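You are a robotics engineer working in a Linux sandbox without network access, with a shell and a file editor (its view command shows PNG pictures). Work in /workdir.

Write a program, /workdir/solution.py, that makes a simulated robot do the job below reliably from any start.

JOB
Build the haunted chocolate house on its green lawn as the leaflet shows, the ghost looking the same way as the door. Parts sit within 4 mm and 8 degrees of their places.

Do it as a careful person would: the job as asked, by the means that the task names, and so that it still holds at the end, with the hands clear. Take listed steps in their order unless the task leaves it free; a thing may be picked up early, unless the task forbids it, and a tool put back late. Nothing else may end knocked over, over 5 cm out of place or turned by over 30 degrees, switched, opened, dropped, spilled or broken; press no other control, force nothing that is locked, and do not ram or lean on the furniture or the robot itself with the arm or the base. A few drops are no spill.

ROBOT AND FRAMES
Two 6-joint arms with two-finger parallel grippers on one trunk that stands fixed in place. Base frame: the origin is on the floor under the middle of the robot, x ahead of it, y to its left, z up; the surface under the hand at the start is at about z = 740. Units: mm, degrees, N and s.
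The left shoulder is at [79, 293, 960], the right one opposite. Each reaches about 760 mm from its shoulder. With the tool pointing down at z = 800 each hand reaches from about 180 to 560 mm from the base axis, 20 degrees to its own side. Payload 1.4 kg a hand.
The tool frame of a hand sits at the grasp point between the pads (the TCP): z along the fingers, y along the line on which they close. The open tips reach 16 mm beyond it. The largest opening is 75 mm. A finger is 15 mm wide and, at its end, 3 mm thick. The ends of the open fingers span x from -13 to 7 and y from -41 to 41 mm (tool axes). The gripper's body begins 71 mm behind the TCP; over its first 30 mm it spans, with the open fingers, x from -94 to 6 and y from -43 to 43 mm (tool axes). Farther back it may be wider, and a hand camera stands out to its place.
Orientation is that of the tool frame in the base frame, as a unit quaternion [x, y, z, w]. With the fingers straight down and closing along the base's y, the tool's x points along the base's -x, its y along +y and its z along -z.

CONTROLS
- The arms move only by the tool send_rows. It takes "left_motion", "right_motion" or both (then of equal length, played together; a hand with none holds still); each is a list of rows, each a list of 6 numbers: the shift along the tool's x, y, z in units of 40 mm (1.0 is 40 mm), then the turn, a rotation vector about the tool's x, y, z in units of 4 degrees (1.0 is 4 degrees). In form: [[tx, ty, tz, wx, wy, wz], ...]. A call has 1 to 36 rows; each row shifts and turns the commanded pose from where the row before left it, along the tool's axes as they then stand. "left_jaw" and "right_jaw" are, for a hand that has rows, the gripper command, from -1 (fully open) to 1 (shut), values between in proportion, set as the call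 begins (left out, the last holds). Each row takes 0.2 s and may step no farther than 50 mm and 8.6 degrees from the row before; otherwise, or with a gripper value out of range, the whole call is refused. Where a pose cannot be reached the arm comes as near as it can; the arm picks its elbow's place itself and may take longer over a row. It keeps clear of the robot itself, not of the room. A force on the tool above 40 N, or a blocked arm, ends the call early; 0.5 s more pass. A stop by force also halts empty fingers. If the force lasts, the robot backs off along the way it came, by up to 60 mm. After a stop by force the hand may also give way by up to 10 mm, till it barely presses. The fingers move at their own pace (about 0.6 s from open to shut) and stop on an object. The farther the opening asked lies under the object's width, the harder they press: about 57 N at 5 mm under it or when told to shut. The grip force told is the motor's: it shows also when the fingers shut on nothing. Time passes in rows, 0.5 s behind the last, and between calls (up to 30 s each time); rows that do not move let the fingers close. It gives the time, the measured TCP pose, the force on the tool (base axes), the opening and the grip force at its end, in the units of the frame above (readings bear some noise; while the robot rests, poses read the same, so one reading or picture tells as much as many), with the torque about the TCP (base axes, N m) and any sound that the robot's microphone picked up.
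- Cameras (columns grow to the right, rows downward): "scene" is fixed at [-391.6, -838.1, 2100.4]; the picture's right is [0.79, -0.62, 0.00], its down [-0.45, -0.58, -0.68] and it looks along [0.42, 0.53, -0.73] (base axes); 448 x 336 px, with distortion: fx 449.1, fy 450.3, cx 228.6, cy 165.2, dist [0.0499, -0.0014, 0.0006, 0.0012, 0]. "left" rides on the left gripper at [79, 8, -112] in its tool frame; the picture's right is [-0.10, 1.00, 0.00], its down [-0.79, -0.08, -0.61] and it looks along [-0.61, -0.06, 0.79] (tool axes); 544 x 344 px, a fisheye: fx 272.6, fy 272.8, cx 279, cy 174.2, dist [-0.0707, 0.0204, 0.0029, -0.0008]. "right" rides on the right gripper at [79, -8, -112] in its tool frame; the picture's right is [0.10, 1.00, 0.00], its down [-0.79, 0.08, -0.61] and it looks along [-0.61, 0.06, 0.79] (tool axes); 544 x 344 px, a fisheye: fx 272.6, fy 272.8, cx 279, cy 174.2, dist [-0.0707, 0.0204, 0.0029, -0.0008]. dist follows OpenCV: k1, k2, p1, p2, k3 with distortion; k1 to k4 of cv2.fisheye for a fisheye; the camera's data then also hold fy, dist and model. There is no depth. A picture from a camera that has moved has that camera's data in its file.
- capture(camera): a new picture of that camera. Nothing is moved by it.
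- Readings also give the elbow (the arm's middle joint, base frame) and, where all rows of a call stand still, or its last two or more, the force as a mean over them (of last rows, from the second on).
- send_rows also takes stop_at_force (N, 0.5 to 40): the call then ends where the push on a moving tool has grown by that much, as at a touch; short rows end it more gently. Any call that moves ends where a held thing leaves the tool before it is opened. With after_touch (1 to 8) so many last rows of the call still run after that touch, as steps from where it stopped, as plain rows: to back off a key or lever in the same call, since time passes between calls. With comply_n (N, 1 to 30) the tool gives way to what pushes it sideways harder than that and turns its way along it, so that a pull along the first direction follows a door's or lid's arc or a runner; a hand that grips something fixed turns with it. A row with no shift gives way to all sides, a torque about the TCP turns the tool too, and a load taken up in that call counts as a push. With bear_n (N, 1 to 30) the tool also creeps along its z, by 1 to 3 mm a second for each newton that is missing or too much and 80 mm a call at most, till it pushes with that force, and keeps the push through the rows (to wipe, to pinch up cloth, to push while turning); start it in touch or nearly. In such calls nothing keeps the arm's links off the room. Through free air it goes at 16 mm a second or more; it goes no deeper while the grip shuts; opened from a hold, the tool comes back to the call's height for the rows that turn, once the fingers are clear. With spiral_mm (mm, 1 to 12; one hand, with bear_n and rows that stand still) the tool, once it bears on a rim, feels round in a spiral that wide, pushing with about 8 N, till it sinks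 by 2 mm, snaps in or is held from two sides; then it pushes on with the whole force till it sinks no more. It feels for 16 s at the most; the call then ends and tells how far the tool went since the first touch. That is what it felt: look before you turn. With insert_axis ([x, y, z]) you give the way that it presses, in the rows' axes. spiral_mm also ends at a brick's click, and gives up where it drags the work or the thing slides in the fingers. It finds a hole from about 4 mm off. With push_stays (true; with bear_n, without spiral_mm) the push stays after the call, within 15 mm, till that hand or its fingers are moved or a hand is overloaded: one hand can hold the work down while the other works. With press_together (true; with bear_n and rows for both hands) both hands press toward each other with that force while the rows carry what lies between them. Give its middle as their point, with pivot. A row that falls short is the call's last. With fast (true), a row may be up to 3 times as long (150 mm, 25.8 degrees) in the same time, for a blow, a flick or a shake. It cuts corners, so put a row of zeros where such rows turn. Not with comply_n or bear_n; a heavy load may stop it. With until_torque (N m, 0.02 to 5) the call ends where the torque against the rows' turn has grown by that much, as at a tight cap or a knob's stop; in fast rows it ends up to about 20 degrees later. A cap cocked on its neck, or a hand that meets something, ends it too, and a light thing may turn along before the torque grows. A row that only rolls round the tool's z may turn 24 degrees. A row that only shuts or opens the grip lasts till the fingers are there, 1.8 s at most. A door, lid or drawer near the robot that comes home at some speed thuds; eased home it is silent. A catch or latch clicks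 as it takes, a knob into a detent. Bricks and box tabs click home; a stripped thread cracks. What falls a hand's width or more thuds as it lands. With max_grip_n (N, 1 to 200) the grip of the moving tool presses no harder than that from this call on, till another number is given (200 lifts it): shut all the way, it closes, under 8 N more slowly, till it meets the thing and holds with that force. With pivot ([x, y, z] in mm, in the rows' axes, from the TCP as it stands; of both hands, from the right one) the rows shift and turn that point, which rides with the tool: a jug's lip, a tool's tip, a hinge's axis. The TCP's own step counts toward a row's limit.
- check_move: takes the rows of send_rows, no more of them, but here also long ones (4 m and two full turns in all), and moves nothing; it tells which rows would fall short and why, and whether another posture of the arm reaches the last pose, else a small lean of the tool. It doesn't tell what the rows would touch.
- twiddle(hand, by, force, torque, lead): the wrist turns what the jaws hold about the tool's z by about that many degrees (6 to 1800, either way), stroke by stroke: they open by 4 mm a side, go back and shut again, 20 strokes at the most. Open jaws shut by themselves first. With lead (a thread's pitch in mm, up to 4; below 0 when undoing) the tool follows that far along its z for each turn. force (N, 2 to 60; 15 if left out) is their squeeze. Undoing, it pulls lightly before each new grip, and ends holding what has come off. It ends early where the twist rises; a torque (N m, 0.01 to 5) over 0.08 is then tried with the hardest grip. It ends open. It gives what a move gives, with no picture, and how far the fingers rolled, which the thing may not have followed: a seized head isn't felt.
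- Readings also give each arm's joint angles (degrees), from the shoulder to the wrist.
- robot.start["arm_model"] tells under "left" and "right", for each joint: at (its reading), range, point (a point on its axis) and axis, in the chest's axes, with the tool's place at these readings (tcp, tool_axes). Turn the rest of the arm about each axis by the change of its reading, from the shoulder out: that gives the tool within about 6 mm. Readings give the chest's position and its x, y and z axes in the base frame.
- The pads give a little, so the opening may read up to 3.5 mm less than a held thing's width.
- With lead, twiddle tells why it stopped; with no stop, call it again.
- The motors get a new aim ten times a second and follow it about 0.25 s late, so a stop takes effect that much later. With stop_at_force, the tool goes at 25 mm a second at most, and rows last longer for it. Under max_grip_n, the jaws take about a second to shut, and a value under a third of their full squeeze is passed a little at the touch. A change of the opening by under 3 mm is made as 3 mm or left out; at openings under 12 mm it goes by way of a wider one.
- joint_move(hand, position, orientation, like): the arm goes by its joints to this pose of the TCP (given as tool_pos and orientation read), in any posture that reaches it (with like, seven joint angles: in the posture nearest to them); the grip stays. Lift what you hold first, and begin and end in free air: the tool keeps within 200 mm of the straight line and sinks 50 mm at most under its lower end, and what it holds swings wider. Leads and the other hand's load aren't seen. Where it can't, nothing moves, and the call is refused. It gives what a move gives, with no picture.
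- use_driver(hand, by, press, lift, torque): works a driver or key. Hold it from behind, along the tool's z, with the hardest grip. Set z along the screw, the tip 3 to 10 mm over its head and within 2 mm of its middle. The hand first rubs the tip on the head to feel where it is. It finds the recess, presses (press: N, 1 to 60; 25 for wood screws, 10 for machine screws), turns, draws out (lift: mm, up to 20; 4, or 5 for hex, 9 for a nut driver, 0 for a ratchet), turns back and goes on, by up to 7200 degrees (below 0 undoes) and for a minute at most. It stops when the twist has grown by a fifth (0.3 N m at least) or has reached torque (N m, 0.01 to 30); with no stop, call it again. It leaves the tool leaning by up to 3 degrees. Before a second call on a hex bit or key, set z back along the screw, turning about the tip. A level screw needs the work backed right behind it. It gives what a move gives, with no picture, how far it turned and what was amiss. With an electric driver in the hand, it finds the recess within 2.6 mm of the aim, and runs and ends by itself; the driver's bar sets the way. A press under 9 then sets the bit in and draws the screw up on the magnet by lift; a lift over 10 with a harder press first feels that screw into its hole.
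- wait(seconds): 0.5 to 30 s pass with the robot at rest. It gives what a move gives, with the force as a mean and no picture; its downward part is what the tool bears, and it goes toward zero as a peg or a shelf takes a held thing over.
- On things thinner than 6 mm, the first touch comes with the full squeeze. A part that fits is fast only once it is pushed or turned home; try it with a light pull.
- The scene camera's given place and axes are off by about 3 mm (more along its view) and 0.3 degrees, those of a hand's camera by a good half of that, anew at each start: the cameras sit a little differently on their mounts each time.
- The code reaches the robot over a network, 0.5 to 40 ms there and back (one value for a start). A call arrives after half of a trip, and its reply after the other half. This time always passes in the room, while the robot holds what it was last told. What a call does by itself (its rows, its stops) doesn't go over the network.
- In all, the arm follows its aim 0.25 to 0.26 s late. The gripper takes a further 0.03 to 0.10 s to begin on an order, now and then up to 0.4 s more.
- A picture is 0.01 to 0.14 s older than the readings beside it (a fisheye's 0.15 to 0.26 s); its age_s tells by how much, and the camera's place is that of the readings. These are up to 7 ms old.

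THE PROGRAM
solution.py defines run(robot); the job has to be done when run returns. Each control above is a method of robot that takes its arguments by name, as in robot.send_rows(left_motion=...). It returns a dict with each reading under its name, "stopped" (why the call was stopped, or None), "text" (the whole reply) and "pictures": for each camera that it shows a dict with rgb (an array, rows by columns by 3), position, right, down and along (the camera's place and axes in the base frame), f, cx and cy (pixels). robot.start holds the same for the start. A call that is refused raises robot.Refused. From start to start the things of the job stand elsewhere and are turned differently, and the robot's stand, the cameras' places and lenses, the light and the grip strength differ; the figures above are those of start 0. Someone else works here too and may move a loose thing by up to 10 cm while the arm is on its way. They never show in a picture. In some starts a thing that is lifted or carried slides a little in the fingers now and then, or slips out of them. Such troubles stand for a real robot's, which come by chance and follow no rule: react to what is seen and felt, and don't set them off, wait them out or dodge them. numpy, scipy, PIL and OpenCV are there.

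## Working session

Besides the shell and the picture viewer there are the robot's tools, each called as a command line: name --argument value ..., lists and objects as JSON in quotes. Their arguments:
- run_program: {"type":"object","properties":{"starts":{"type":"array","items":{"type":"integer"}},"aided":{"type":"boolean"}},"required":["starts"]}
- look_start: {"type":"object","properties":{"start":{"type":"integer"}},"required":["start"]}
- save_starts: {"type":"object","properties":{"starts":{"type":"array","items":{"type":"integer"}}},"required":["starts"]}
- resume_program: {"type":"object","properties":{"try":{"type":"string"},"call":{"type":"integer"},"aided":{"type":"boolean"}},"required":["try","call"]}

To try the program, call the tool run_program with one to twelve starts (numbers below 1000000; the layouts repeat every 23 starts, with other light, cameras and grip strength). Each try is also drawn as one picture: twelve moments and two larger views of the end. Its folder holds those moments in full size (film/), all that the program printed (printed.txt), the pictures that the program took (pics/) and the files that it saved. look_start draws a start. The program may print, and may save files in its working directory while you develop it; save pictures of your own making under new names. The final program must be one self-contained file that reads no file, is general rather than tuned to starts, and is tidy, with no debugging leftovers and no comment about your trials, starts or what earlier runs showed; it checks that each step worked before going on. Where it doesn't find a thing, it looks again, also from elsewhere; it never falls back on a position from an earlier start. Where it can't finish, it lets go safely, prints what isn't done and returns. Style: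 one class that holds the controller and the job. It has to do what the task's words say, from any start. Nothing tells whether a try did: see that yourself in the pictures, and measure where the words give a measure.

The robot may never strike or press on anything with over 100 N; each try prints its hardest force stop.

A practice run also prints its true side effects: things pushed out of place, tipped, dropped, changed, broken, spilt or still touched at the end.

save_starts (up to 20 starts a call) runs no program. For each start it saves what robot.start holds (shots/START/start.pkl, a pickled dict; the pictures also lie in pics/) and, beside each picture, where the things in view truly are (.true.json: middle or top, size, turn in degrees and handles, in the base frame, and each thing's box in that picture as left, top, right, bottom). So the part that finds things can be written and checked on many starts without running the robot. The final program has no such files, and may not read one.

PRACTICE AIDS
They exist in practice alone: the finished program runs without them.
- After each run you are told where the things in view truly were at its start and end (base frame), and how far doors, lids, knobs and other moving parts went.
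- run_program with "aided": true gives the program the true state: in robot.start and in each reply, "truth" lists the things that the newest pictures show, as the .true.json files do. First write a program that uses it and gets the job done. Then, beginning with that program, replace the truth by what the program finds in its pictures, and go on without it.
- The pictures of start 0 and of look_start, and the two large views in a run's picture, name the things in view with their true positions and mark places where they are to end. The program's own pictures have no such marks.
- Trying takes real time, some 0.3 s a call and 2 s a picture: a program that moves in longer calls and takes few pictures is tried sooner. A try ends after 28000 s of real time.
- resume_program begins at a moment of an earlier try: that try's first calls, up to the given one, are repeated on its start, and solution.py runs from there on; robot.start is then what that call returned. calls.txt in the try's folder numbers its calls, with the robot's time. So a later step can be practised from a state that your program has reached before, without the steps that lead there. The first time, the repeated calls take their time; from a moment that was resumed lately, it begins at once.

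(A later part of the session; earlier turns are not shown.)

```bash
cd /workdir; python3 - <<'E'
import pickle,numpy as np
np.set_printoptions(precision=1,suppress=True,linewidth=200)
log=pickle.load(open('runs/021_start20/calls.pkl','rb'))
for c in log:
    if 360<=c[0]<=376:
        T=[t for t in c[3].get('truth') or [] if 'tower' in t['name']]
        print(c[0],c[1],len(c[2].get('right_motion',[])),c[3].get('t'),c[3].get('right_tool_pos'),c[3].get('right_finger_gap'),[(t['centre'],t['tilt'] if 'tilt' in t else None) for t in T] if c[1]=='capture' else '')
E
grep -n -i -E 'side effect|drop|tipp' runs/021_start20/printed.txt | head; sed -n '/^\[35[0-9] /,/^\[380 /p' runs/021_start20/log.txt | cut -c1-170 | head -30
```

```text
360 capture 0 None None None [([327.0, -362.0, 799.0], 0)]
361 send_rows 5 454.7 [326.4, -363.9, 879.2] 65.0 
362 wait 0 455.7 [326.3, -363.9, 879.2] 65.0 
363 capture 0 None None None [([327.0, -362.0, 799.0], 0)]
364 send_rows 7 457.8 [327.6, -363.3, 838.0] 65.0 
365 wait 0 458.9 [327.6, -363.3, 837.9] 65.0 
366 capture 0 None None None [([327.0, -362.0, 799.0], 0)]
367 send_rows 1 461.0 [327.1, -363.6, 837.1] 38.2 
368 send_rows 7 462.9 [326.0, -364.0, 901.4] 38.2 
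369 send_rows 17 464.7 [383.3, -319.5, 918.2] 9.9 
370 send_rows 10 467.3 [384.0, -320.2, 997.1] 0.0 
371 send_rows 8 469.4 [324.6, -269.2, 921.4] 74.9 
372 wait 0 470.4 [324.5, -269.2, 921.4] 74.9 
373 capture 0 None None None [([316.0, -266.0, 760.0], 90)]
374 send_rows 17 474.9 [361.2, -357.4, 926.8] 74.9 
375 wait 0 475.9 [361.2, -357.3, 926.9] 74.9 
376 capture 0 None None None [([316.0, -266.0, 760.0], 90)]
[350 437.8]   play l 1 gap 42.4 lag [-0.1  0.1  0.5] [-0.  -0.   0.1] F [0.6, 0.2, 0.3] 
[351 439.7]   play l 7 gap 42.4 lag [ 1.  -0.4 -1.9] [0.3 0.2 0.1] F [0.3, 0.2, -0.1] 
[353 440.7]   look r lawn:73/110 tomb:80/10 tomb:50/12 side:0/8 door:67/43 moon:0/2 roof:76/108 pump:80/15 2.7s
[353 440.7]   inspected roof:74/108
[353 440.7] PLACED roof [ 2.   2.3  1.5  0.8 -0.7  0.4] True
[353 440.7]    truth purple roof [-25.9  21.3 112. ] 0.0 [806.0, 898.0]
[354 444.9]   play l 16 gap 42.4 lag [-0.8 -0.9 -0.9] [-0.3 -0.  -0.3] F [0.2, 0.8, 0.6] 
[355 448.2]   play r 14 gap 74.9 lag [ 0.7 -0.8  0.5] [-0.2 -0.2 -0. ] F [-0.3, 0.6, 1.1] 
[357 449.2]   look r lawn:68/74 towe:86/57 spir:86/29 2.5s
[357 449.2] TAKE tower right lean -32 [  0.   0. 100.] w 40 gap 64.0 cost 4.0
[358 452.0]   play r 9 gap 65.0 lag [-0.6  0.2 -0.5] [ 0.1  0.3 -0.1] F [0.2, 0.4, 0.4] 
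[360 453.0]   look r towe:62/61 3.6s
[361 454.7]   play r 5 gap 65.0 lag [-0.8  0.8 -0. ] [ 0.1  0.4 -0.1] F [0.7, 0.3, 0.7] 
[363 455.7]   look r towe:65/79 2.6s
[364 457.8]   play r 7 gap 65.0 lag [ 0.7  1.  -0.6] [ 0.   0.1 -0. ] F [-0.1, 0.0, 0.5] 
[366 458.9]   look r towe:74/122 2.3s
[367 461.0]   play r 1 gap 38.2 lag [ 0.2  0.7 -1.5] [-0. -0. -0.] F [0.6, 0.5, 1.5] 
[368 462.9]   play r 7 gap 38.2 lag [-0.9  0.4 -2.3] [ 0.1  0.  -0.1] F [-0.2, -0.2, -2.0] 
[369 464.7] STOP t: 464.7
left_tool_pos: [150.6, 429.4, 990.2]
left_orientation: [-0.464, 0.886, 0.001, 0.0]
left_contact_force: [1.0, -0.3, -0.5]
left_wrist_torque: [-0.01, 0.03, 0.01]
left_finger_gap: 42.4
left_grip_force: 0.1
left_joint angles: [-54.9, -15.3, 0.0, 115.5, 79.9, 90.1, 0.4]
left_elbow: [32.1, 259.0, 1215.0]
right_tool_pos: [383.3, -319.5, 918.2]
right_orientation: [0.454, 0.853, -0.134, 0.219]
rig
```

```bash
cd /workdir; sed -n '/^\[10[0-6] /p' runs/021_start12/log.txt | cut -c1-170; echo; python3 ii.py 021_start12 225 320 moon | cut -c1-170 | tail -32; echo;  sed -n '/^\[4[4-9] /,/^\[62 /p' runs/021_start13/log.txt | cut -c1-190
```

```text
[100 155.4]   play l 6 gap 24.2 lag [0.5 0.5 0.3] [-0.   0.3  0.3] F [-0.2, -0.3, 0.8] 
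[102 156.4]   look l tomb:86/37 tomb:74/42 side:94/64 door:52/126 moon:71/102 2.9s
[103 158.2]   play l 1 gap 7.3 lag [ 1.   0.5 -0.1] [-0.1 -0.   0. ] F [0.3, 0.9, 0.4] 
[104 160.7]   play l 10 gap 7.3 lag [ 0.2  0.1 -3. ] [-0.2  0.2  0. ] F [0.0, 0.2, -0.2] 
[105 166.5]   play l 26 gap 7.3 lag [ 0.1 -0.1  0.2] [ 0.1 -0.  -0.3] F [-0.1, 0.5, -0.2] 
[106 171.3]   play r 23 gap 74.9 lag [11.6 -8.2 13.4] [-0.3  0.   1.5] F [0.0, -0.7, -0.1] ["right hand out of reach, approached as far as the arm can: row 21 (row 21: th
[106 171.3]   watch from 439 side 0.74 up 0.53 7.6s

 | r L70 82/51 (-1.5 3 14.5 0.9 -6.8 1 ) | l L70 77/93 (-1.4 2.8 14.7 0.6 -6.6 0.5)
227 l3 F[-1 1 3]
228 l5 F[0 -1 -1] | r L71 78/51 (-0.8 1.6 21.5 0.1 -6.6 0.7) | l L92 70/97 (-1.2 1.9 21.1 0.1 -6.7 0.6)
232 l11 F[0 0 -1] | r L76 89/63 (-4 1.3 16.3 0.1 3.1 -0.2) | l L48 62/82 (-4.3 0.6 15.9 0 3.5 -0.4)
236 l2 F[1 -1 -2] | r L74 90/61 (-2.1 0.7 15.4 0 3.1 -0.3) | l L43 53/73 (-2.5 0.5 15.3 0 3.5 -0.6)
240 l13 F[0 1 2] | r L77 89/53 (-3.1 1.8 12.3 0.5 3.6 -0.1) | l L34 33/95 (-2.8 1.9 12.3 0.5 3.6 -0.4)
244 l1 F[0 -2 0]
245 l5 F[0 -1 -2] | r L73 86/57 (-2.1 0 20.8 0.6 3.5 0 ) | l L69 44/57 (-2.3 -0.4 20.7 0.7 3.5 -0.2) the moon gable did not go in
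249 l8 F[0 1 -2]
250 r20 F[1 -1 1]
251 l3 F[0 0 -2]
252 r22 F[0 0 0]  watch from 284 side 0.90 up 0.39 9.5s | r L85 78/86 (-5.9 31.6 71.7 -0.5 0.6 0.9) | l L100 72/96 (-6.5 31.4 70.8 -0.9 0.7 0.4)  INSERT moon gable
256 l11 F[0 0 0] | r L83 76/78 (-3 3.7 16.4 0.7 2.8 0.2) | l L55 58/95 (-3.1 2.2 16.6 0.6 3.5 0.1)
260 l2 F[-1 -1 0] | r L83 75/76 (-3.1 2.9 15.9 0.2 3.4 -0.1) | l L52 66/97 (-3 1.9 16.1 0.2 3.7 -0.2)
264 l2 F[0 -1 0] | r L81 65/74 (-3.3 1.7 17.3 0.3 4.1 -0.2) | l L55 54/98 (-3.2 1.4 17.4 0.2 4.1 -0.2)
268 l2 F[0 -2 -1] | r L80 74/73 (-3 2.2 17.4 0.4 3 -0.2) | l L59 54/96 (-2.9 1.3 17.7 0.4 3.5 -0.2)
272 l2 F[0 -1 -1] | r L81 67/72 (-2.7 2.2 16.3 0.2 3.5 -0.1) | l L59 67/94 (-2.6 1.6 16.4 0.2 3.6 -0.2)
276 l13 F[0 -2 0] | r L80 57/69 (-4.7 4.1 8.8 0.5 4 0.1) | l L47 62/98 (-4.1 1.8 8.5 0.3 4.5 -0.3)
280 l13 F[-7 -1 8] | r L78 74/77 (-1.5 3.2 10.9 0.4 -2.9 0.6) | l L48 62/94 (-1.1 2.6 11.1 0.7 -2.3 0 )
284 l3 F[-3 -2 4]
285 l6 F[0 -2 -1] | r L78 79/77 (-0.8 2.4 18.1 0.8 -3.5 0.4) | l L72 48/95 (-0.7 1.2 18.2 0.6 -3.2 0.5)
289 l8 F[0 -1 -1] | r L78 73/70 (-2.1 0.4 16 -0.1 3.1 0.1) | l L42 28/64 (-1.7 -0.2 15.9 -0.2 3.2 0 )
293 l13 F[0 -1 -1] | r L80 55/69 (-3.8 3.7 9.4 0.3 3.7 -0.1) | l L28 32/95 (-3.2 1.4 8.6 0.1 3.7 -0.4)
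297 l13 F[-8 0 9] | r L79 71/69 (-3 2.9 9.2 0.6 0.8 0.3) | l L23 0/93 (-2.4 2 8.8 0.4 0.7 -0.2)
301 l10 F[1 -2 2] | r L79 64/69 (-1.8 4.5 9.4 1.8 -0.2 0.6) | l L12 6/90 (-1.5 2.8 8.7 1.5 0 0.1)
305 l3 F[1 -2 -1]
306 l5 F[0 -1 -1] | r L79 80/74 (0.2 1.8 17.3 1.5 -1.4 0.6) | l L19 22/100 (0.7 1.5 17.1 1.4 -1.5 0.2)
310 l7 F[-1 -2 0] | r L75 72/76 (-3.1 0.2 16.9 -0.3 3.5 0.2) | l L73 23/71 (-3 -0.4 16.8 -0.4 3.5 0.1)  STOP t: 410.0 left_tool_pos: [399.3, 97.5, 833.9] left_orientation
315 l12 F[0 0 0] there is no place for the moon gable there is no place for the moon gable there is no place for the moon gable there is no place for the moon gable there
316 l20 F[1 0 -2]
317 r22 F[0 -1 0]

[45 75.4]   look l tomb:95/20 tomb:96/28 side:83/42 side:84/106 door:80/153 moon:85/67 2.7s
[46 77.2]   play l 5 gap 31.5 lag [-16.2  -2.8  -5.9] [-3.9  2.6  1.4] F [0.3, -3.0, 16.3] 
[48 78.2]   look l tomb:75/28 tomb:85/41 side:33/45 side:80/106 door:80/160 moon:88/67 3.1s
[49 79.4]   play l 2 gap 31.5 lag [-13.6  -4.   -3.6] [-3.4  2.7  1.3] F [-1.1, -3.6, 16.0] 
[51 80.4]   look l tomb:70/30 tomb:78/41 side:17/48 side:77/108 door:81/162 moon:87/69 3.3s
[52 81.6]   play l 2 gap 31.7 lag [-8.4 -5.1 -4.4] [-2.1  2.5  0.8] F [-1.1, -3.9, 14.7] 
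[54 82.6]   look l tomb:71/34 tomb:76/42 side:14/56 side:79/112 door:79/171 moon:88/68 3.5s
[55 83.8]   play l 2 gap 31.7 lag [-7.6 -4.9 -4.2] [-1.9  2.4  0.5] F [-1.0, -3.5, 14.3] 
[57 84.8]   look l tomb:79/34 tomb:76/42 side:9/56 side:77/112 door:82/171 moon:93/68 2.6s
[58 86.0]   play l 2 gap 31.7 lag [-7.3 -5.4 -4.4] [-1.8  2.3  0.4] F [-1.3, -3.3, 13.3] 
[60 87.1]   look l tomb:85/34 tomb:74/42 side:7/56 side:75/113 door:75/171 moon:87/68 3.5s
[61 88.9] STOP t: 88.9
left_tool_pos: [497.8, 490.5, 827.5]
left_orientation: [-0.602, 0.773, 0.121, 0.159]
left_contact_force: [-1.2, -1.3, 13.9]
left_wrist_torque: [-0.12, -0.17, -0.03]
left_finger_gap: 31.7
left_grip_force: 0.1
left_joint angles: [-21.2, 44.4, 0.0, 77.6, 43.9, 108.4, 52.4]
left_elbow: [251.1, 374.0, 1149.0]
right_tool_pos: [152.4, -432.8, 991.6]
right_orientation: [0.462, 0.887, -0.002, -0.00
the arm was stopped
[61 88.9] TAKE side wall left lean -24 [ 0.  0. 54.] w 8 gap 32.0 cost 3.8
[62 92.0]   play l 7 gap 31.7 lag [ -3.7  -0.6 -12.8] [-1.3  0.7  0.3] F [-0.4, -0.2, -1.0] 
```

```bash
cd /workdir; cat > a.py <<'E'
from lk import *
def chk(run,ck,calls,hand):
    b,arm=load(run,ck);arm=b.arms[hand]
    log={c[0]:c for c in pickle.load(open(f'runs/{run}/calls.pkl','rb'))}
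    for n in calls:
        r=log[n][3];q=np.array(r[hand+'_joint angles'])[[0,1,3,4,5,6]]
        b.reply=r;qq=arm_joints(hand,b.read_tool(hand))
        print(n,q,qq,r[hand+'_tool_pos'],r[hand+'_elbow'],r[hand+'_contact_force'])
        for t in b.things:
            if b.known(t) and t is not arm.held:
                c=b.clearance(arm,q[None],r[hand+'_finger_gap'],[(t.shape,b.place(t))])[0]
                if c<15: print('   ',t.kind,'%.1f'%c)
chk('021_start13',45,[44-1,46],'left')
chk('021_start12',313,[310,314,315],'left')
E
export OMP_NUM_THREADS=1 OPENBLAS_NUM_THREADS=1; python3 a.py; grep -E 'TAKE|DRAG' runs/021_start12/log.txt | cut -c1-120; python3 - <<'E'
import pickle
log={c[0]:c for c in pickle.load(open('/workdir/runs/021_start12/calls.pkl','rb'))}
import numpy as np
print(np.array(log[314][2]['left_motion']).round(2)[:14:3]); print(log[314][3]['text'][-600:])
E
```

```text
43 [-21.4  44.5  71.7  54.7 110.1  52.3] [-21.4  44.4  71.9  54.6 110.1  52.3] [482.2, 491.5, 850.4] [251.0, 375.1, 1148.0] [1.0, 0.2, -0.6]
46 [-21.3  44.8  76.2  48.3 110.3  52.5] [-21.2  44.8  76.3  48.3 110.4  52.5] [484.3, 491.9, 829.2] [252.0, 375.0, 1147.0] [0.3, -3.0, 16.3]
    side wall -1.0
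310 [ 43.7  32.5 154.6 -81.6 126.1  10.7] [ 43.7  32.6 154.6 -81.8 126.1  10.6] [401.2, 99.9, 833.4] [177.0, 188.0, 1182.9] [-0.6, -2.4, -0.1]
    lawn -1.8
    block 13.9
    leaflet 13.9
    tombstone 13.9
    tombstone 13.9
    side wall 13.9
    side wall 13.9
    door gable 13.9
    roof 13.9
    tower 13.9
    spire 13.9
    ghost 13.9
    pumpkin 13.9
314 [ 44.1  34.3 155.3 -86.  125.6  10.1] [ 44.1  34.4 155.3 -86.1 125.6  10.1] [399.3, 97.5, 833.9] [180.9, 181.8, 1177.8] [-0.7, -1.0, 0.4]
    lawn -4.6
    block 11.2
    leaflet 11.2
    tombstone 11.2
    tombstone 11.2
    side wall 11.2
    side wall 11.2
    door gable 11.2
    roof 11.2
    tower 11.2
    spire 11.2
    ghost 11.2
    pumpkin 11.2
315 [ 48.9  14.1 149.7 -58.  130.5  11.6] [ 48.9  14.1 149.7 -58.  130.4  11.6] [397.5, 67.3, 899.9] [114.9, 236.1, 1216.1] [0.1, 0.0, -0.2]
[26 38.3] DRAG lawn [431.6 213.1  95.5] -> [351.6 173.1 175.5] 9
[26 38.3] TAKE lawn left lean 0 [112.  -45.7  25.2] w 26 gap 40.0 cost 3.9
[43 75.1] DRAGGED True [378.1 171.2 740.    0.   -0.1 169.3] False
[43 75.1] TAKE side wall left lean -8 [ 0.  0. 54.] w 8 gap 32.0 cost 3.1
[92 138.3] TAKE side wall left lean 0 [ 0.  0. 54.] w 8 gap 24.0 cost 3.5
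[130 201.6] TAKE moon gable left lean -16 [ 0.  0. 88.] w 8 gap 32.0 cost 4.1
[[ 0.06 -0.02 -0.    0.02 -0.02 -0.04]
 [ 0.01  0.03  0.   -0.   -0.    0.  ]
 [ 0.02 -0.04  0.    0.    0.   -0.  ]
 [ 0.01  0.05  0.   -0.   -0.    0.  ]
 [-0.    0.    0.   -0.    0.   -0.  ]]
265, 0.282]
right_contact_force: [0.5, 0.9, 0.6]
right_wrist_torque: [0.01, 0.01, 0.01]
right_finger_gap: 74.9
right_grip_force: 0.1
right_joint angles: [30.4, 21.8, 0.0, 105.3, 24.0, 53.1, -48.6]
right_elbow: [161.9, -239.8, 1205.0]
left joints allow a turn about the tool's z of: [70.0, -20.0]
chest position: [-0.2, -0.1, 960.1]
chest axes: [[1.0, 0.0, 0.0001], [0.0, 1.0, 0.0], [-0.0001, 0.0, 1.0]]
stops so far: 1, the hardest at 42 N
stopped in row 13 (left hand): the force on the tool passed its limit at 42 N (the readings are from after the stop); the commanded pose is now the measured one
```

```bash
cd /workdir; python3 - <<'E'
import cv2,numpy as np
a=[cv2.imread('runs/021_start13/ov%03d.jpg'%n) for n in (45,48)]
cv2.imwrite('/tmp/lk.png',cv2.resize(np.hstack(a),None,fx=.6,fy=.6,interpolation=cv2.INTER_AREA))
E
sed -n '/^\[2[6-9] /,/^\[45 /p' runs/021_start13/log.txt | grep -v -E '^(left|right)_' | cut -c1-190 | head -40
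```

```text
[26 38.2]   look l  2.2s
[26 38.2] seek lawn 0.89 [ 561.8  254.7  740.    -0.     0.  -176.7] 2.9s
[26 38.2] seek block 0.85 [ 544.4  480.7  740.    -0.     0.  -103.8] 15.2s
[26 38.2] seek roof 0.93 [617.7 -26.6 740.    0.   -0.  102.5] 2.7s
[26 38.2] seek tower 0.75 [ 555.  -276.1  739.9   -0.    -0.    -0. ] 0.8s
[26 38.2] seek spire 0.81 [407.9 -54.9 739.9  -0.   -0.    0. ] 0.4s
[26 38.2] seek ghost 0.85 [ 455.4 -181.9  740.    -0.    -0.    -0. ] 0.7s
[26 38.2] seek pumpkin 0.80 [388.1  50.3 740.   -0.   -0.    0. ] 0.8s
[26 38.2] seek leaflet 0.75 [877.2 260.7 740.   -0.   -0.  -82.8] 1.2s
[26 38.2] EDGE 327
[26 38.2] DRAG lawn [ 561.8  255.5 -177. ] -> [ 481.8  215.5 -177. ] 5
[26 38.2] TAKE lawn left lean 0 [ 86.6 -11.4  25.2] w 51 gap 66.0 cost 3.3
[27 52.7]   play l 9 gap 66.0 lag [ 1.  -1.   1.4] [0.2 0.  0.3] F [-1.5, 0.3, -0.1] 
[29 53.7]   look l lawn:88/388 tomb:62/8 tomb:100/22 side:92/26 side:96/53 door:79/62 moon:89/19 roof:94/105 pump:100/12 3.7s
[30 56.0]   play l 7 gap 66.0 lag [ 0.5 -1.3  0.7] [0.1 0.2 0.2] F [-0.2, 0.1, 0.2] 
[32 57.0]   look l lawn:72/363 tomb:100/9 side:100/19 side:90/42 door:82/78 moon:73/11 roof:85/74 3.3s
[33 58.7]   play l 4 gap 66.0 lag [ 0.8 -0.6  0.5] [0.2 0.1 0.1] F [0.1, 0.0, 0.0] 
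[35 59.8]   look l lawn:81/366 tomb:100/1 side:100/14 side:95/39 door:87/70 moon:57/7 roof:94/67 3.1s
[36 61.6]   play l 1 gap 47.6 lag [-0.2  1.3 -0.1] [-0.4  0.1 -0.2] F [0.1, -0.7, 2.9] 
[37 64.6] STOP t: 64.6
rig
[38 65.3]   play l 1 gap 46.7 lag [-0.2 -0.  -0.2] [ 0. -0.  0.] F [6.8, 2.0, 8.5] 
[39 66.2]   play l 1 gap 65.8 lag [-6.6 -2.1 -0.8] [0.8 1.6 0.1] F [4.1, 1.5, 4.8] 
[40 68.8]   play l 10 gap 65.8 lag [-18.   -2.6  -0.6] [ 1.   6.4 -0.7] F [-0.9, 0.5, 0.5] 
[42 69.8]   look l lawn:86/388 tomb:100/6 tomb:94/16 side:87/38 side:90/29 door:78/37 moon:100/3 roof:92/83 spir:100/24 pump:100/35 3.1s
the arm was stopped
[42 69.8] TAKE side wall left lean -24 [ 0.  0. 54.] w 8 gap 32.0 cost 3.8
[43 74.4]   play l 12 gap 31.7 lag [-18.7  -3.5 -15.7] [-4.9  3.2  2. ] F [1.0, 0.2, -0.6] 
[45 75.4]   look l tomb:95/20 tomb:96/28 side:83/42 side:84/106 door:80/153 moon:85/67 2.7s
```

View /tmp/lk.png

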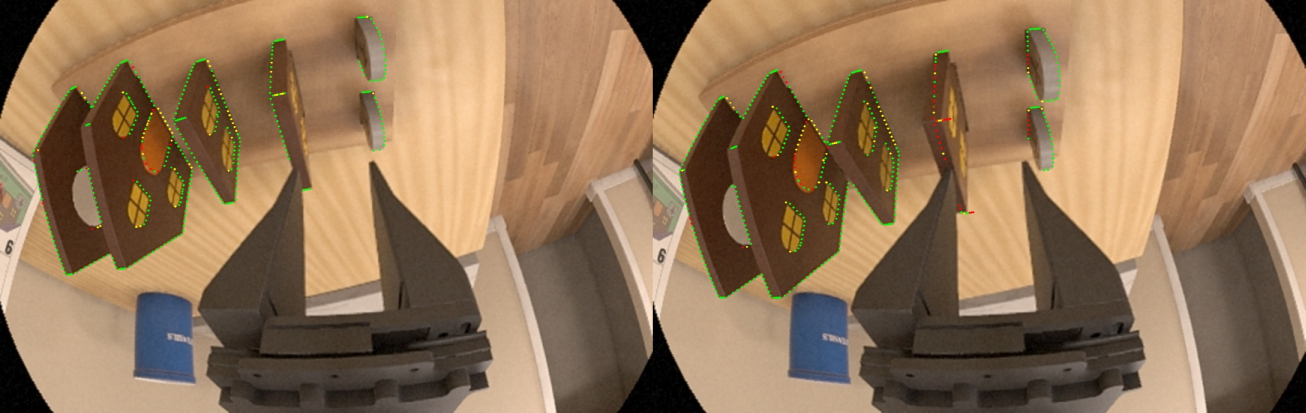

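```bash
cd /workdir; sed -n '/^\[10[6-9] /,/^\[135 /p' runs/021_start12/log.txt | grep 'play r' | cut -c1-120; cat > a.py <<'E'
from lk import *
run='021_start19'
b,arm=load(run,max(int(os.path.basename(f)[2:].split('_')[0]) for f in glob.glob(f'runs/{run}/ck*_look.pkl') if int(os.path.basename(f)[2:].split('_')[0])<515))
log={c[0]:c for c in pickle.load(open(f'runs/{run}/calls.pkl','rb'))}
for n in range(512,522):
    r=log[n][3]
    if 'left_tool_pos' not in r: continue
    b.take_readings(r);L,Rr=b.arms['left'],b.arms['right']
    for a in (L,Rr): a.offsets=a.offsets*0;a.base.pose=np.eye(4);a.flange.pose=np.eye(4);a.tool.pose=np.eye(4)
    print(n,log[n][1],r['left_tool_pos'],r['right_tool_pos'],b.clearance(L,L.joints[None],L.gap,b.body(Rr,Rr.joints)),b.clearance(Rr,Rr.joints[None],Rr.gap,b.body(L,L.joints)),[l[:150] for l in r['text'].split('\n') if 'reach' in l])
E
python3 a.py; ls runs/021_start19/film | head -20
```

```text
[106 171.3]   play r 23 gap 74.9 lag [11.6 -8.2 13.4] [-0.3  0.   1.5] F [0.0, -0.7, -0.1] ["right hand out of reach, ap
[128 200.5]   play r 10 gap 74.9 lag [11.2 -8.1 10.5] [-0.3 -0.8  1.5] F [-0.1, -1.5, 0.0] 
[131 206.9]   play r 21 gap 74.9 lag [ 5.5 -5.5  2.7] [0.  0.8 0.9] F [-0.3, 0.2, 0.6] 
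513 send_rows [399.0, 9.0, 779.6] [453.4, -139.6, 905.6] [21.] [19.8] []
514 send_rows [398.1, 12.6, 779.8] [453.4, -139.6, 905.6] [21.2] [19.7] []
515 send_rows [399.9, 1.9, 813.1] [453.4, -139.6, 905.6] [15.2] [11.9] ['left hand out of reach, approached as far as the arm can: row 5 (row 5: the arm would meet the other arm; short by 9.0 mm and 0.0 degrees)']
516 send_rows [399.9, 1.8, 813.2] [453.4, -139.6, 905.5] [15.] [11.8] ['left hand out of reach, approached as far as the arm can: row 2 (row 2: the arm would meet the other arm; short by 6.0 mm and 0.0 degrees)']
517 send_rows [400.0, 1.6, 814.7] [453.4, -139.6, 905.5] [14.1] [11.8] ['left hand out of reach, approached as far as the arm can: row 2 (row 2: the arm would meet the other arm; short by 5.0 mm and 0.0 degrees)']
518 send_rows [400.4, 1.5, 815.0] [453.4, -139.6, 905.5] [13.7] [11.5] ['left hand out of reach, approached as far as the arm can: row 2 (row 2: the arm would meet the other arm; short by 5.0 mm and 0.0 degrees)']
519 send_rows [400.4, 1.5, 815.1] [453.4, -139.6, 905.5] [14.1] [12.1] ['left hand out of reach, approached as far as the arm can: row 2 (row 2: the arm would meet the other arm; short by 6.0 mm and 0.0 degrees)']
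520 send_rows [400.4, 1.4, 815.1] [453.4, -139.6, 905.5] [14.] [12.] ['left hand out of reach, approached as far as the arm can: row 2 (row 2: the arm would meet the other arm; short by 5.0 mm and 0.0 degrees)']
521 send_rows [400.5, 1.4, 815.2] [453.4, -139.6, 905.5] [13.9] [12.] ['left hand out of reach, approached as far as the arm can: row 2 (row 2: the arm would meet the other arm; short by 5.0 mm and 0.0 degrees)']
00_0s.png
01_29s.png
02_78s.png
03_101s.png
04_131s.png
05_164s.png
06_229s.png
07_288s.png
08_363s.png
09_448s.png
10_617s.png
11_709s.png
```

View /workdir/start0/pics/000_scene.png

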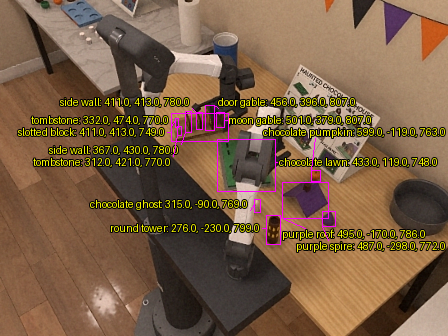

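```bash
cd /workdir; python3 - <<'E'
import re,glob,numpy as np
np.set_printoptions(precision=1,suppress=True,linewidth=200)
L=[]
for f in glob.glob('runs/021_*/log.txt'):
    if any(k in f for k in ('t12','t13','t19')): continue
    for l in open(f):
        p=re.search(r'\[(\d+) .*play (.) (\d+) gap \S+ lag \[(.*?)\] \[(.*?)\] F \[(.*?)\]',l)
        if p:
            lag=np.array(p[4].split(),float);rot=np.array(p[5].split(),float);F=np.array(p[6].split(','),float)
            L.append((int(p[3]),np.linalg.norm(lag),np.linalg.norm(rot),np.linalg.norm(F),int(f.split('start')[1].split('/')[0]),int(p[1])))
L=np.array(L);A=L[(L[:,0]!=13)&(L[:,0]!=10)&(L[:,0]>1)]
print(len(A),np.percentile(A[:,1],[50,90,99,99.5]),np.percentile(A[:,2],[50,90,99,99.5]))
print(A[A[:,1]>5.5])
E
```

```text
1843 [1.6 3.  5.2 5.9] [0.3 0.6 1.2 1.5]
[[ 11.    6.    1.7   2.4  21.   61. ]
 [  7.   10.3   1.3   3.3  21.  253. ]
 [ 14.    8.2   1.3   2.1  21.  254. ]
 [  8.    5.6   0.9   0.9  21.  259. ]
 [ 16.    6.1   1.8   1.5  21.  276. ]
 [ 16.    6.2   1.3   1.4  21.  318. ]
 [ 36.    9.1   5.9   6.   14.   37. ]
 [  8.    6.3   1.4   0.6  14.  363. ]
 [ 24.    7.4   1.    0.8  14.  366. ]
 [ 21.    5.8   0.4   0.9  14.  397. ]
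 [  6.    5.5   1.2   2.8  14.  441. ]
 [ 16.    8.3   0.8   3.   17.  791. ]
 [ 24.    5.6   0.6   0.2  17.  977. ]
 [ 20.   17.4   5.3   5.9  22.   37. ]
 [ 11.    5.7   1.2   2.2   3.  230. ]]
```

```bash
cd /workdir; sed -n '/^\[247 /,/^\[26[01] /p' runs/021_start21/log.txt | grep -v 'in hand' | cut -c1-140; echo; sed -n '/^\[78[6-9] /,/^\[79[2-4] /p' runs/021_start17/log.txt | grep -v 'in hand' | cut -c1-140; echo;  grep -B2 -A1 -E '^\[(363|366) ' runs/021_start14/log.txt | cut -c1-140
```

```text
[786 845.4]   play r 6 gap 43.0 lag [ 0.7 -0.  -1.1] [ 0.  -0.2  0.1] F [-2.0, 1.2, 0.6] 
[788 846.4]   look r roof:88/210 1.8s
[789 848.1]   play r 1 gap 19.6 lag [ 1.  -0.4 -0.8] [ 0.2 -0.2  0.2] F [0.5, 0.0, 0.6] 
[790 850.6]   play r 10 gap 19.6 lag [-3.5  0.7 -8.8] [ 0.1  1.2 -0.3] F [-0.1, 0.2, -1.8] 
[791 854.4]   play r 16 gap 19.6 lag [-3.5 -0.  -7.5] [-0.   0.5 -0.6] F [1.1, 2.6, -0.9] 
[792 858.7]   play l 19 gap 75.0 lag [-0.1  1.8  0. ] [-0.3 -0.2 -0.1] F [0.1, -0.2, 0.3] 

[361 467.1]   play r 1 gap 19.5 lag [0.  1.1 1.8] [ 0.  -0.2  0.1] F [1.3, 0.8, -0.3] 
[362 468.1]   play r 1 gap 42.5 lag [1.6 2.1 2.3] [ 0.2 -0.7 -0.2] F [1.8, 0.8, -0.3] 
[363 470.2]   play r 8 gap 42.5 lag [2.5 2.  5.4] [ 0.4 -1.2 -0.5] F [-0.2, -0.4, 0.4] 
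[365 471.2]   look l lawn:81/91 side:87/15 door:60/58 moon:83/6 roof:81/140 towe:76/29 spir:95/22 ghos:79/29 pump:58/12 3.9s
--
[365 471.2]    truth purple roof [-24.8  21.1 112. ] -180.0 [806.0, 898.0]
[365 471.2] TAKE roof left lean 8 [ 0.  0. 81.] w 19 gap 43.0 cost 3.6
[366 477.4]   play r 24 gap 42.5 lag [ 2.3 -0.8 -7. ] [-0.8  0.5 -0.3] F [0.5, -0.6, 0.1] 
[367 482.1]   play l 21 gap 43.0 lag [ 0.8 -2.7  0.5] [-0.1  0.1  0.4] F [-0.7, -0.2, 1.1] 
```

```bash
cd /workdir; python3 - <<'E'
from ed import F
p1,p2,p3,p4,dev=F('p1'),F('p2'),F('p3'),F('p4'),F('dev')
p1.sub("ROBOT_SLAB = dark([box((-80, 165), (-440, 440), (795, 868))])",
       "ROBOT_TRUNK = dark([box((-80, 165), (-440, 440), (795, 868)), box((-80, 130), (-190, 190), (868, 1300))])")
p1.sub('''def hand_room(''','''def grown(obstacles, margin):
    """Obstacles that count as so much larger on all sides."""
    return [(Record(**dict(vars(shape), walls=[planes - np.float32([0, 0, 0, margin]) for planes in shape.walls])), pose)
            for shape, pose in obstacles]


def hand_room(''')
p3.sub("(ROBOT_SLAB,","(ROBOT_TRUNK,")
p2.sub("((84.3, -11.6, 16), (5.7, 185.7), 51, 15, 0)","((84.3, -11.6, 16), (5.7, 185.7), 49, 17, 0)")
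p2.sub("('roof', (-25, 22, 65.3, 0))","('roof', (-25, 22, 66, 0))")
p2.sub('''# Half the width''','''# What has to come off again before a part can be put right.
COVERS = {'side wall': 'roof', 'moon gable': 'roof', 'door gable': 'roof', 'tower': 'spire'}

# Half the width''')
p2.cut("        self.steps, self.block_home = [], None","    # ------------------------------------------------------------ what is known",
'''        self.parts, self.block_home = [], None
        for kind, spot in STEPS:
            part = next(thing for thing in self.things if thing.kind == kind and thing.spot is None)
            part.base, part.spot = self.parts[-1] if kind == 'spire' else self.lawn, spot
            self.parts.append(part)

''')
p2.sub('''                               grasps=list_grasps(kind))''','''                               grasps=list_grasps(kind), base=None, spot=None)''')
# ---- p3
p3.sub("return spread(3, 5, 3, 3, 3, 3) if thing.kind == 'roof'","return spread(2, 5, 2, 2, 3, 2) if thing.kind == 'roof'")
p3.sub('''        for thing, base, spot in self.steps:
            if not self.seated(thing, base, spot):
                seat = self.seats(thing, spot)[0]
                goal = self.place(base) @ seat
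                placing = self.strain(thing, lawns @ between(self.lawn.pose, goal), self.grasp_costs(thing, goal),
                                      self.obstacles(thing, self.lawn) if thing.kind == 'tombstone' else ())
                racked = thing.parent is self.block
                taking = self.strain(thing, blocks @ thing.pose if racked and 'gable' in thing.kind else [self.place(thing)])
                total += (placing[:, None] + taking.clip(max=HOPELESS if racked else HANDING_ON)).min(-1).clip(max=HOPELESS)
                thing.parent, thing.pose = base, seat
''','''        for thing in self.parts_left():
            seat = self.seats(thing)[0]
            goal, racked = self.place(thing.base) @ seat, thing.parent is self.block
            placing = self.strain(thing, lawns @ between(self.lawn.pose, goal), self.grasp_costs(thing, goal),
                                  self.obstacles(thing, self.lawn) if thing.kind == 'tombstone' else ())
            if self.known(thing):
                taking = self.strain(thing, blocks @ thing.pose if racked and 'gable' in thing.kind else [self.place(thing)])
                placing = placing[:, None] + taking.clip(max=HOPELESS if racked else HANDING_ON)
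                total += placing.min(-1).clip(max=HOPELESS)
            thing.parent, thing.pose = thing.base, seat
''')
p3.cut("    def route(self","        best, lift = (-np.inf","""    def other_arm(self, arm):
        \"\"\"The other arm, with what it holds, as obstacles.\"\"\"
        other = self.arms[OTHER[arm.hand]]
        held = [(other.held.shape, self.place(other.held))] if other.held else []
        return grown(self.body(other, other.joints) + held, ARMS_APART)

    def route(self, arm, start, goal, more=(), required=True):
        \"\"\"Postures from one in free air to another, over an arch as high as the things between them need.\"\"\"
        obstacles, load = [*self.obstacles(), *self.other_arm(arm), *more], self.load(arm)
""")
p3.cut("    @staticmethod\n    def load(","    def clearance(",'''    @staticmethod
    def load(arm):
        """Points on what a hand holds, in the tool frame."""
        return apply(arm.held.pose, SKINS[arm.held.kind]) if arm.held else NO_LOAD

''')
p3.sub("self.load(thing, np.linalg.inv(grasp.pose)))","apply(np.linalg.inv(grasp.pose), SKINS[thing.kind]))")
p3.cut("        for first in range(0, len(rows), 36):","    def posture(",'''        for first in range(0, len(rows), 36):
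            self.take_readings(self.robot.send_rows(**{arm.hand + '_motion': rows[first:first + 36]}, **options))
            arm.command, tool = poses[min(first + 36, len(rows))], self.read_tool(arm.hand)
            if self.reply['stopped'] or 'out of reach' in self.reply['text']:
                arm.command = tool
                raise RuntimeError('the arm was stopped')
            lag = as_step(between(arm.command, tool))
            if length(lag[:3]) > (50 if pressing else 16):
                raise RuntimeError('the arm is held back')
        if not pressing:
            arm.command = arm.command @ as_pose(0.3 * lag.clip(-JOLT, JOLT))
        return lag

''')
p3.cut("    def relax(","    def travel(",'''    def relax(self, arm):
        """Takes the command back to where the tool is, so that it presses on nothing."""
        lag = self.play(arm, self.paced(arm, np.array([self.posture(arm), arm.joints]), 0.4), pressing=True)
        if length(lag[:3]) > 10:
            arm.command = self.read_tool(arm.hand)

    def leave(self, arm):
        """Takes the hand, with what it holds, into free air."""
        load, start = self.load(arm), self.posture(arm)
        obstacles, tool = self.obstacles(), self.tool_at(arm, start)
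        if self.in_free_air(arm, start, arm.gap, obstacles, load):
            return
        raised = shift(z=RISE * (self.clearance(arm, start[None], arm.gap, obstacles, load)[0] < 1)) @ tool
        way = self.way_out(arm, raised, arm.gap, obstacles, load)
        end = shift(*(way[1] if way else unit([0, 0, 1] - tool[:3, 2]) * 30)) @ raised
        postures = self.straight(arm, tool, raised, 0.25) + self.straight(arm, raised, end, 0.5)
        if self.watcher and self.clearance(arm, np.array(postures), arm.gap, self.other_arm(arm), load).min() < 8:
            self.park(self.watcher)
        self.play(arm, postures)

''')
p3.sub("""        self.watcher = None
        if alone:""","""        self.watcher = None
        if alone:""")
p2.sub("RISE, DIP, WEB_DEPTH, FREE_AIR = 14.0, 5.0, 7.5, 16.0","RISE, DIP, WEB_DEPTH, FREE_AIR, ARMS_APART = 14.0, 5.0, 7.5, 16.0, 14.0")
# ---- p4
p4.sub("obstacles, self.load(arm.held, arm.held and arm.held.pose))[0] > 26","obstacles, self.load(arm))[0] > 26")
p4.cut("    def watch(","    def survey(",'''    def watch(self, arm, goal, ways):
        """Has the free arm watch from the side while this one brings its thing to a goal and leaves by these ways."""
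        watcher, thing = self.arms[OTHER[arm.hand]], arm.held
        tool, spot = goal @ np.linalg.inv(thing.pose), apply(goal, thing.shape.middle)[0]
        there, *leaving = (self.body(arm, self.joints_for(arm, shift(*way) @ tool)) for way in (np.zeros(3), *ways))
        joints, costs, _, leans = map(np.concatenate, zip(*(self.viewpoints(watcher, spot, distance)
                                                            for distance in (220, 280, 350, 440))))
        eyes = (self.tool_at(watcher, joints) @ watcher.mount)[:, :3, 3]
        marks = apply(goal, thing.shape.corners[(thing.shape.corners @ BEARINGS.T).argmax(0)])
        sights = marks + (eyes[:, None] - marks) * np.linspace(0.03, 0.75, 25)[:, None, None, None]
        worth = (distances(self.obstacles() + there, sights) > 0).all(0).mean(1)
        worth *= 0.25 + np.abs(unit(eyes - spot) @ tool[:3, 1])
        costs += np.abs(leans - 25) / 40 - 4 * np.log(worth / length(eyes - spot) + 1e-6)
        working = grown(sum(leaving, there), ARMS_APART)
        obstacles = self.obstacles() + working + self.other_arm(watcher)
        clear = (posture for posture in joints[np.argsort(costs)]
                 if self.clearance(watcher, posture[None], OPEN, obstacles)[0] > 20)
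        for posture in itertools.islice(clear, 5):
            if self.route(watcher, self.posture(watcher), posture, working, required=False) is not None:
                self.travel(watcher, posture, OPEN, alone=False)
                self.watcher = watcher
                self.loosen(thing, self.slack(thing))
                return

''')
p4.sub("self.watch(arm, self.place(base) @ seat)","self.watch(arm, self.place(base) @ seat, [berth.empty])")
p4.cut("    def inspect(","    def find_face(",'''    def inspect(self, parts, view=None):
        """Measures how parts stand on the lawn, from other sides too till each has shown well and in its place.

        A part that no picture shows where it should is looked for on the table.
        """
        absences = {part.number: 0 for part in parts}
        for heading in (None, 55, -55, 0):
            if not view:
                spot = np.mean([apply(self.place(part), part.shape.middle)[0] for part in parts], 0)
                view = self.look_at(spot, 300, heading, 20)
            for part in parts if view and not self.lawn.missed else ():
                self.track(view, part)
                if part.shown >= 20:
                    absences[part.number] += 1 if part.support < 0.4 else -9
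                    parts = [other for other in parts if other is not part or part.support < 0.55 or not self.seated(part)]
            if not parts:
                return
            view = None
        for part in parts:
            if absences[part.number] >= 2:
                seat = part.pose
                if not self.find(part):
                    self.reset(part, part.base, seat, self.slack(part))

''')
p4.cut("    def find(self","    def inspect(",'''    def find(self, thing):
        """Looks for a thing that is not where it was: first near its last place, then all over the table."""
        spots = [(*self.place(thing)[:2, 3], heading) for heading in (None, 60, -60)] if self.known(thing) else []
        views = []
        for x, y, heading in spots + [(x, y, heading + swing) for swing in (25, -25) for x, y, heading in SURVEY]:
            view = self.look_at((x, y, TABLE), 400 if thing is self.lawn else 330, heading)
            if view:
                views = views[-2:] + [view]
                shown = thing.parent is None and self.known(thing) and not thing.missed
                if shown and self.try_fit(view, thing, 0.65) >= 0.65 or self.seek(thing, views):
                    return True
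        return False

''')
p4.sub('''            return min(self.clearance(arm, joints, arm.gap, self.obstacles()).min(), 10) + min(joint_room(joints).min(), 10)''',
'''            room = self.clearance(arm, joints, arm.gap, self.obstacles()).min()
            return min(room, 10, 2 * joint_room(joints).min())''')
p4.sub('''        end, aside = max((turn(Z, closing + extra) @ shift(half) for extra in (0, 180)), key=ease), 0.0
        down = np.array([0, 0, -1, 0, 0, 0])
        for _ in range(5):
''','''        choices, aside = [turn(Z, closing + extra) @ shift(half) for extra in (0, 180)], 0.0
        down = np.array([0, 0, -1, 0, 0, 0])
        for _ in range(5):
            end = max(choices, key=ease)
            if ease(end) < -1:
                break
''')
p4.sub('''                if pose[2, 3] < 2.5:
                    return
''','''                if pose[2, 3] < 2.5:
                    return
                choices.reverse()
''')
p4.sub("self.slide(arm, shift(z=-1.5) @","self.slide(arm, shift(z=-2) @")
p4.sub('''        elif base:
            self.loosen(thing, spread(1, 1, 1.5, 1, 1, 1))
''','''        elif base:
            self.reset(thing, base, seat @ shift(y=between(seat, thing.pose)[1, 3]), spread(0.6, 1.5, 0.5, 0.4, 1, 0.4))
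''')
p4.cut("    def seats(","    def stands(",'''    def seats(self, part):
        """All poses on its base in which a part stands right."""
        facing = FACINGS[part.face.argmax()] if part.kind == 'ghost' else 0
        return self.alike(part, shift(*part.spot[:3]) @ turn(Z, part.spot[3] - facing))

    def seated(self, part):
        for seat in self.seats(part) if part.parent is part.base else ():
            miss = between(seat, part.pose)
            turned = as_step(miss)[3:] * [1, 1, part.kind not in ROUND or part.kind == 'ghost']
            if length(apply(miss, part.shape.middle) - part.shape.middle)[0] < 3.2 and length(turned) < 5.5:
                return True
        return False

''')
p4.sub('''                tools[:, 2, 3] = self.place(arm.tool)[2, 3]''','''                tools[:, 2, 3] = self.place(arm.tool)[2, 3] + 1''')
p4.cut("    def advance(","def run(robot)",'''    def advance(self, part):
        """Does the next move that brings a part nearer to its place."""
        arm = next((arm for arm in self.arms.values() if arm.held), None)
        if arm:
            self.check_hold(arm)
        for thing in (self.lawn, self.root(part)) if not arm else (self.lawn,):
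            if (thing.pose is None or thing.missed) and not self.find(thing):
                raise RuntimeError(f'the {thing.kind} is not to be seen')
        if arm:
            part = arm.held
            return self.put(arm, part.base, self.seats(part) if part.spot else [])
        for cover in self.parts:
            if cover.kind == COVERS.get(part.kind) and cover.parent is cover.base and part.parent is part.base:
                return self.hand_on(cover, self.place(cover.base) @ self.seats(cover))
        if len(self.family(self.lawn)) == 1 and self.shift_lawn():
            return
        if 'gable' not in part.kind and self.put_block_back():
            return
        if part.kind == 'ghost':
            self.find_face(part)
        goals = self.place(part.base) @ self.seats(part)
        plan = self.plan(part, [self.place(part)], goals)
        if plan:
            self.take(plan)
            self.put(plan.arm, part.base, self.seats(part))
        elif not (part.parent is self.block and (self.draw_block_near() or self.shift_lawn())):
            self.hand_on(part, goals)

    def parts_left(self):
        return [part for part in self.parts if not self.seated(part)]

    def check_house(self):
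        """Measures the finished house anew: every part, and the way that the ghost looks."""
        ghost = next(part for part in self.parts if part.kind == 'ghost')
        for part in self.parts:
            self.loosen(part, self.slack(part) / 25)
        self.inspect(self.parts)
        if ghost.parent is ghost.base:
            ghost.face *= 0.3 / ghost.face.max()
            self.find_face(ghost)

    def attempt(self, action, *arguments):
        """Does something that may go wrong; then the hands stop pressing. Returns whether it went well."""
        try:
            action(*arguments)
            return True
        except (RuntimeError, ValueError, self.robot.Refused) as trouble:
            print('Trouble:', trouble)
        for arm in self.arms.values():
            if length(between(arm.command, self.read_tool(arm.hand))[:3, 3]) > 6 and action != self.relax:
                self.attempt(self.relax, arm)
        return False

    def clear_hands(self):
        """Sets down what the hands still hold and takes them out of the way."""
        for arm in self.arms.values():
            if arm.held:
                self.put(arm, None, [])
        for arm in sorted(self.arms.values(), key=lambda arm: arm is not self.watcher):
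            self.park(arm)

    def build(self):
        any(self.attempt(self.survey) for _ in range(3))
        for _ in range(3):
            while self.parts_left() and self.parts_left()[0].attempts < ATTEMPTS:
                part = self.parts_left()[0]
                part.attempts += 1
                self.attempt(self.advance, part)
            if self.parts_left() or self.attempt(self.check_house) and not self.parts_left():
                break
        any(self.attempt(self.clear_hands) for _ in range(3))
        if self.parts_left():
            print('Not done:', ', '.join(part.kind for part in self.parts_left()))


''')
# ---- dev
dev.cut("    def advance(","    def tell_truth(",'''    def advance(s, thing):
        if len(s.parts) - len(s.parts_left()) >= getattr(s, 'until', 99): raise SystemError('enough')
        s.checkpoint('advance')
        super().advance(thing)
        if thing.parent is thing.base: s.tell_seat('PLACED', thing)

    def tell_seat(s, word, thing):
        seat = min(s.seats(thing), key=lambda seat: length(as_step(between(seat, thing.pose))[3:]))
        s.say(word, thing.kind, as_step(between(seat, thing.pose)), s.seated(thing))
        if word == 'PLACED': s.tell_truth(thing)

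    def check_house(s):
        s.checkpoint('check')
        s.say('CHECK')
        super().check_house()
        for thing in s.parts:
            if thing.parent is thing.base: s.tell_seat('  final', thing)

    def attempt(s, action, *arguments):
        def logged(*a):
            try: action(*a)
            except (ValueError, s.robot.Refused): print(traceback.format_exc()); raise
        logged.__eq__ = None
        return super().attempt(action if action == s.relax else logged, *arguments)

''')
dev.sub("        logged.__eq__ = None\n","")
dev.sub("def watch(s, arm, goal):","def watch(s, arm, goal, ways):").sub("super().watch(arm, goal)","super().watch(arm, goal, ways)")
dev.sub("len(b.steps_left())","len(b.parts_left())")
dev.sub("        if not s.robot.n:\n            super().survey()","        if s.lawn.pose is None:\n            super().survey()")
pt=F('pt.py')
pt.sub("def watch(s,arm,goal):\n        super().watch(arm,goal)","def watch(s,arm,goal,ways):\n        super().watch(arm,goal,ways)")
pt.sub("    def drag(s,tray,path):","""    def let_go(s,arm,base=None,seat=None):
        th=arm.held
        if base:
            gap,_=s.opening(arm,th,s.place(th),s.present_grasp(arm));ob=s.obstacles()
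            c=[s.clearance(arm,arm.joints[None],g,ob)[0] for g in (arm.gap,gap)]
            if min(c)<7: s.c.append('%s%.0f/%.0f'%(th.kind[:3],*c))
        super().let_go(arm,base,seat)
    def drag(s,tray,path):""")
pt.sub("b.w=[];","b.w=[];b.c=[];").sub("'|',*b.w,","'|',*b.c,'|',*b.w,")
pt.sub("    def track(s,view,th): th.shown,th.support=50,.9","    def track(s,view,th): th.shown,th.support=50,.9\n    def find_face(s,g): g.face[90]=5")
E
./ptall.sh 0 1 3 5 13 19 | cut -c1-400
```

```text
 1 0 sim 466 s, 174 calls, 139 pics, cpu 9 roof:r-40/24 c6.0 tomb:l-48/24 c6.4 tomb:l+8/24 c4.0 pump:r-48/24 c5.8 takes 11 | spi3/15 tom4/5 tom7/5 pum2/2 gho3/3 | si350/0.9 si280/0.9 mo440/0.3 do350/0.7 ro280/0.9 to440/0.7 sp440/0.9 to440/0.7 to440/0.1 pu440/0.7 gh350/0.1
 1 1 sim 552 s, 207 calls, 155 pics, cpu 14 DRAG lawn[-80.   0. -80.] DRAG block[-120.    0.    0.] DRAG block[80.  0.  0.] DRAG block[40.  0.  0.] roof:r-32/24 c4.4 tomb:l+32/24 c6.3 tomb:l+8/24 c4.1 takes 15 | spi3/15 tom5/2 tom7/5 pum1/1 gho3/3 | si350/0.9 si350/0.9 mo350/0.5 do440/0.2 ro350/0.7 to440/0.9 sp350/0.9 to440/0.2 to440/0.2 pu350/0.8 gh440/0.5
 1 3 sim 483 s, 174 calls, 139 pics, cpu 11 roof:r-56/24 c6.1 tomb:l+32/24 c6.3 tomb:l+8/24 c4.0 takes 11 | spi3/15 tom5/2 tom7/5 pum0/0 gho4/4 | si280/0.9 si350/0.9 mo350/0.7 do440/0.0 ro440/0.7 to440/0.8 sp350/0.6 to440/0.2 to440/0.2 pu440/0.7 gh440/0.3
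 1    BAD right [47.6 26.  64.1 89.7 89.7 47.5]
 1    BAD right [47.6 26.2 63.1 90.5 89.7 47.5]
12 Trouble: there is no clear way
 1 Not done: tower, spire, tombstone, tombstone, pumpkin, ghost
 1 5 sim 257 s, 95 calls, 70 pics, cpu 7 DRAG lawn[-120.    0.   -0.] moon:l-40/24 c5.3 roof:r-48/24 c5.2 takes 18 | | si440/0.3 si440/0.5 mo350/0.8 do350/0.9 ro280/0.9
 1 13 sim 507 s, 179 calls, 143 pics, cpu 9 DRAG lawn[-80. -40.   0.] moon:l-56/24 c6.7 roof:l-56/24 c6.4 tomb:l-48/24 c6.3 tomb:l+0/24 c4.8 pump:l+0/24 c5.9 takes 12 | spi3/15 tom4/5 tom7/6 pum2/2 gho3/3 | si350/0.7 si350/0.5 mo350/0.9 do440/0.9 ro280/0.8 to440/0.7 sp350/0.8 to440/0.7 to440/0.5 pu350/0.2 gh350/0.6
 1 19 sim 487 s, 180 calls, 139 pics, cpu 10 roof:r-32/24 c4.2 tomb:l+32/24 c7.2 tomb:l+16/24 c4.7 takes 11 | spi3/15 tom5/2 tom7/6 pum0/0 gho3/3 | si280/0.9 si350/0.8 mo350/0.5 do440/0.4 ro350/0.7 to440/0.7 sp350/0.9 to440/0.5 to440/0.5 pu350/0.9 gh350/0.3
```

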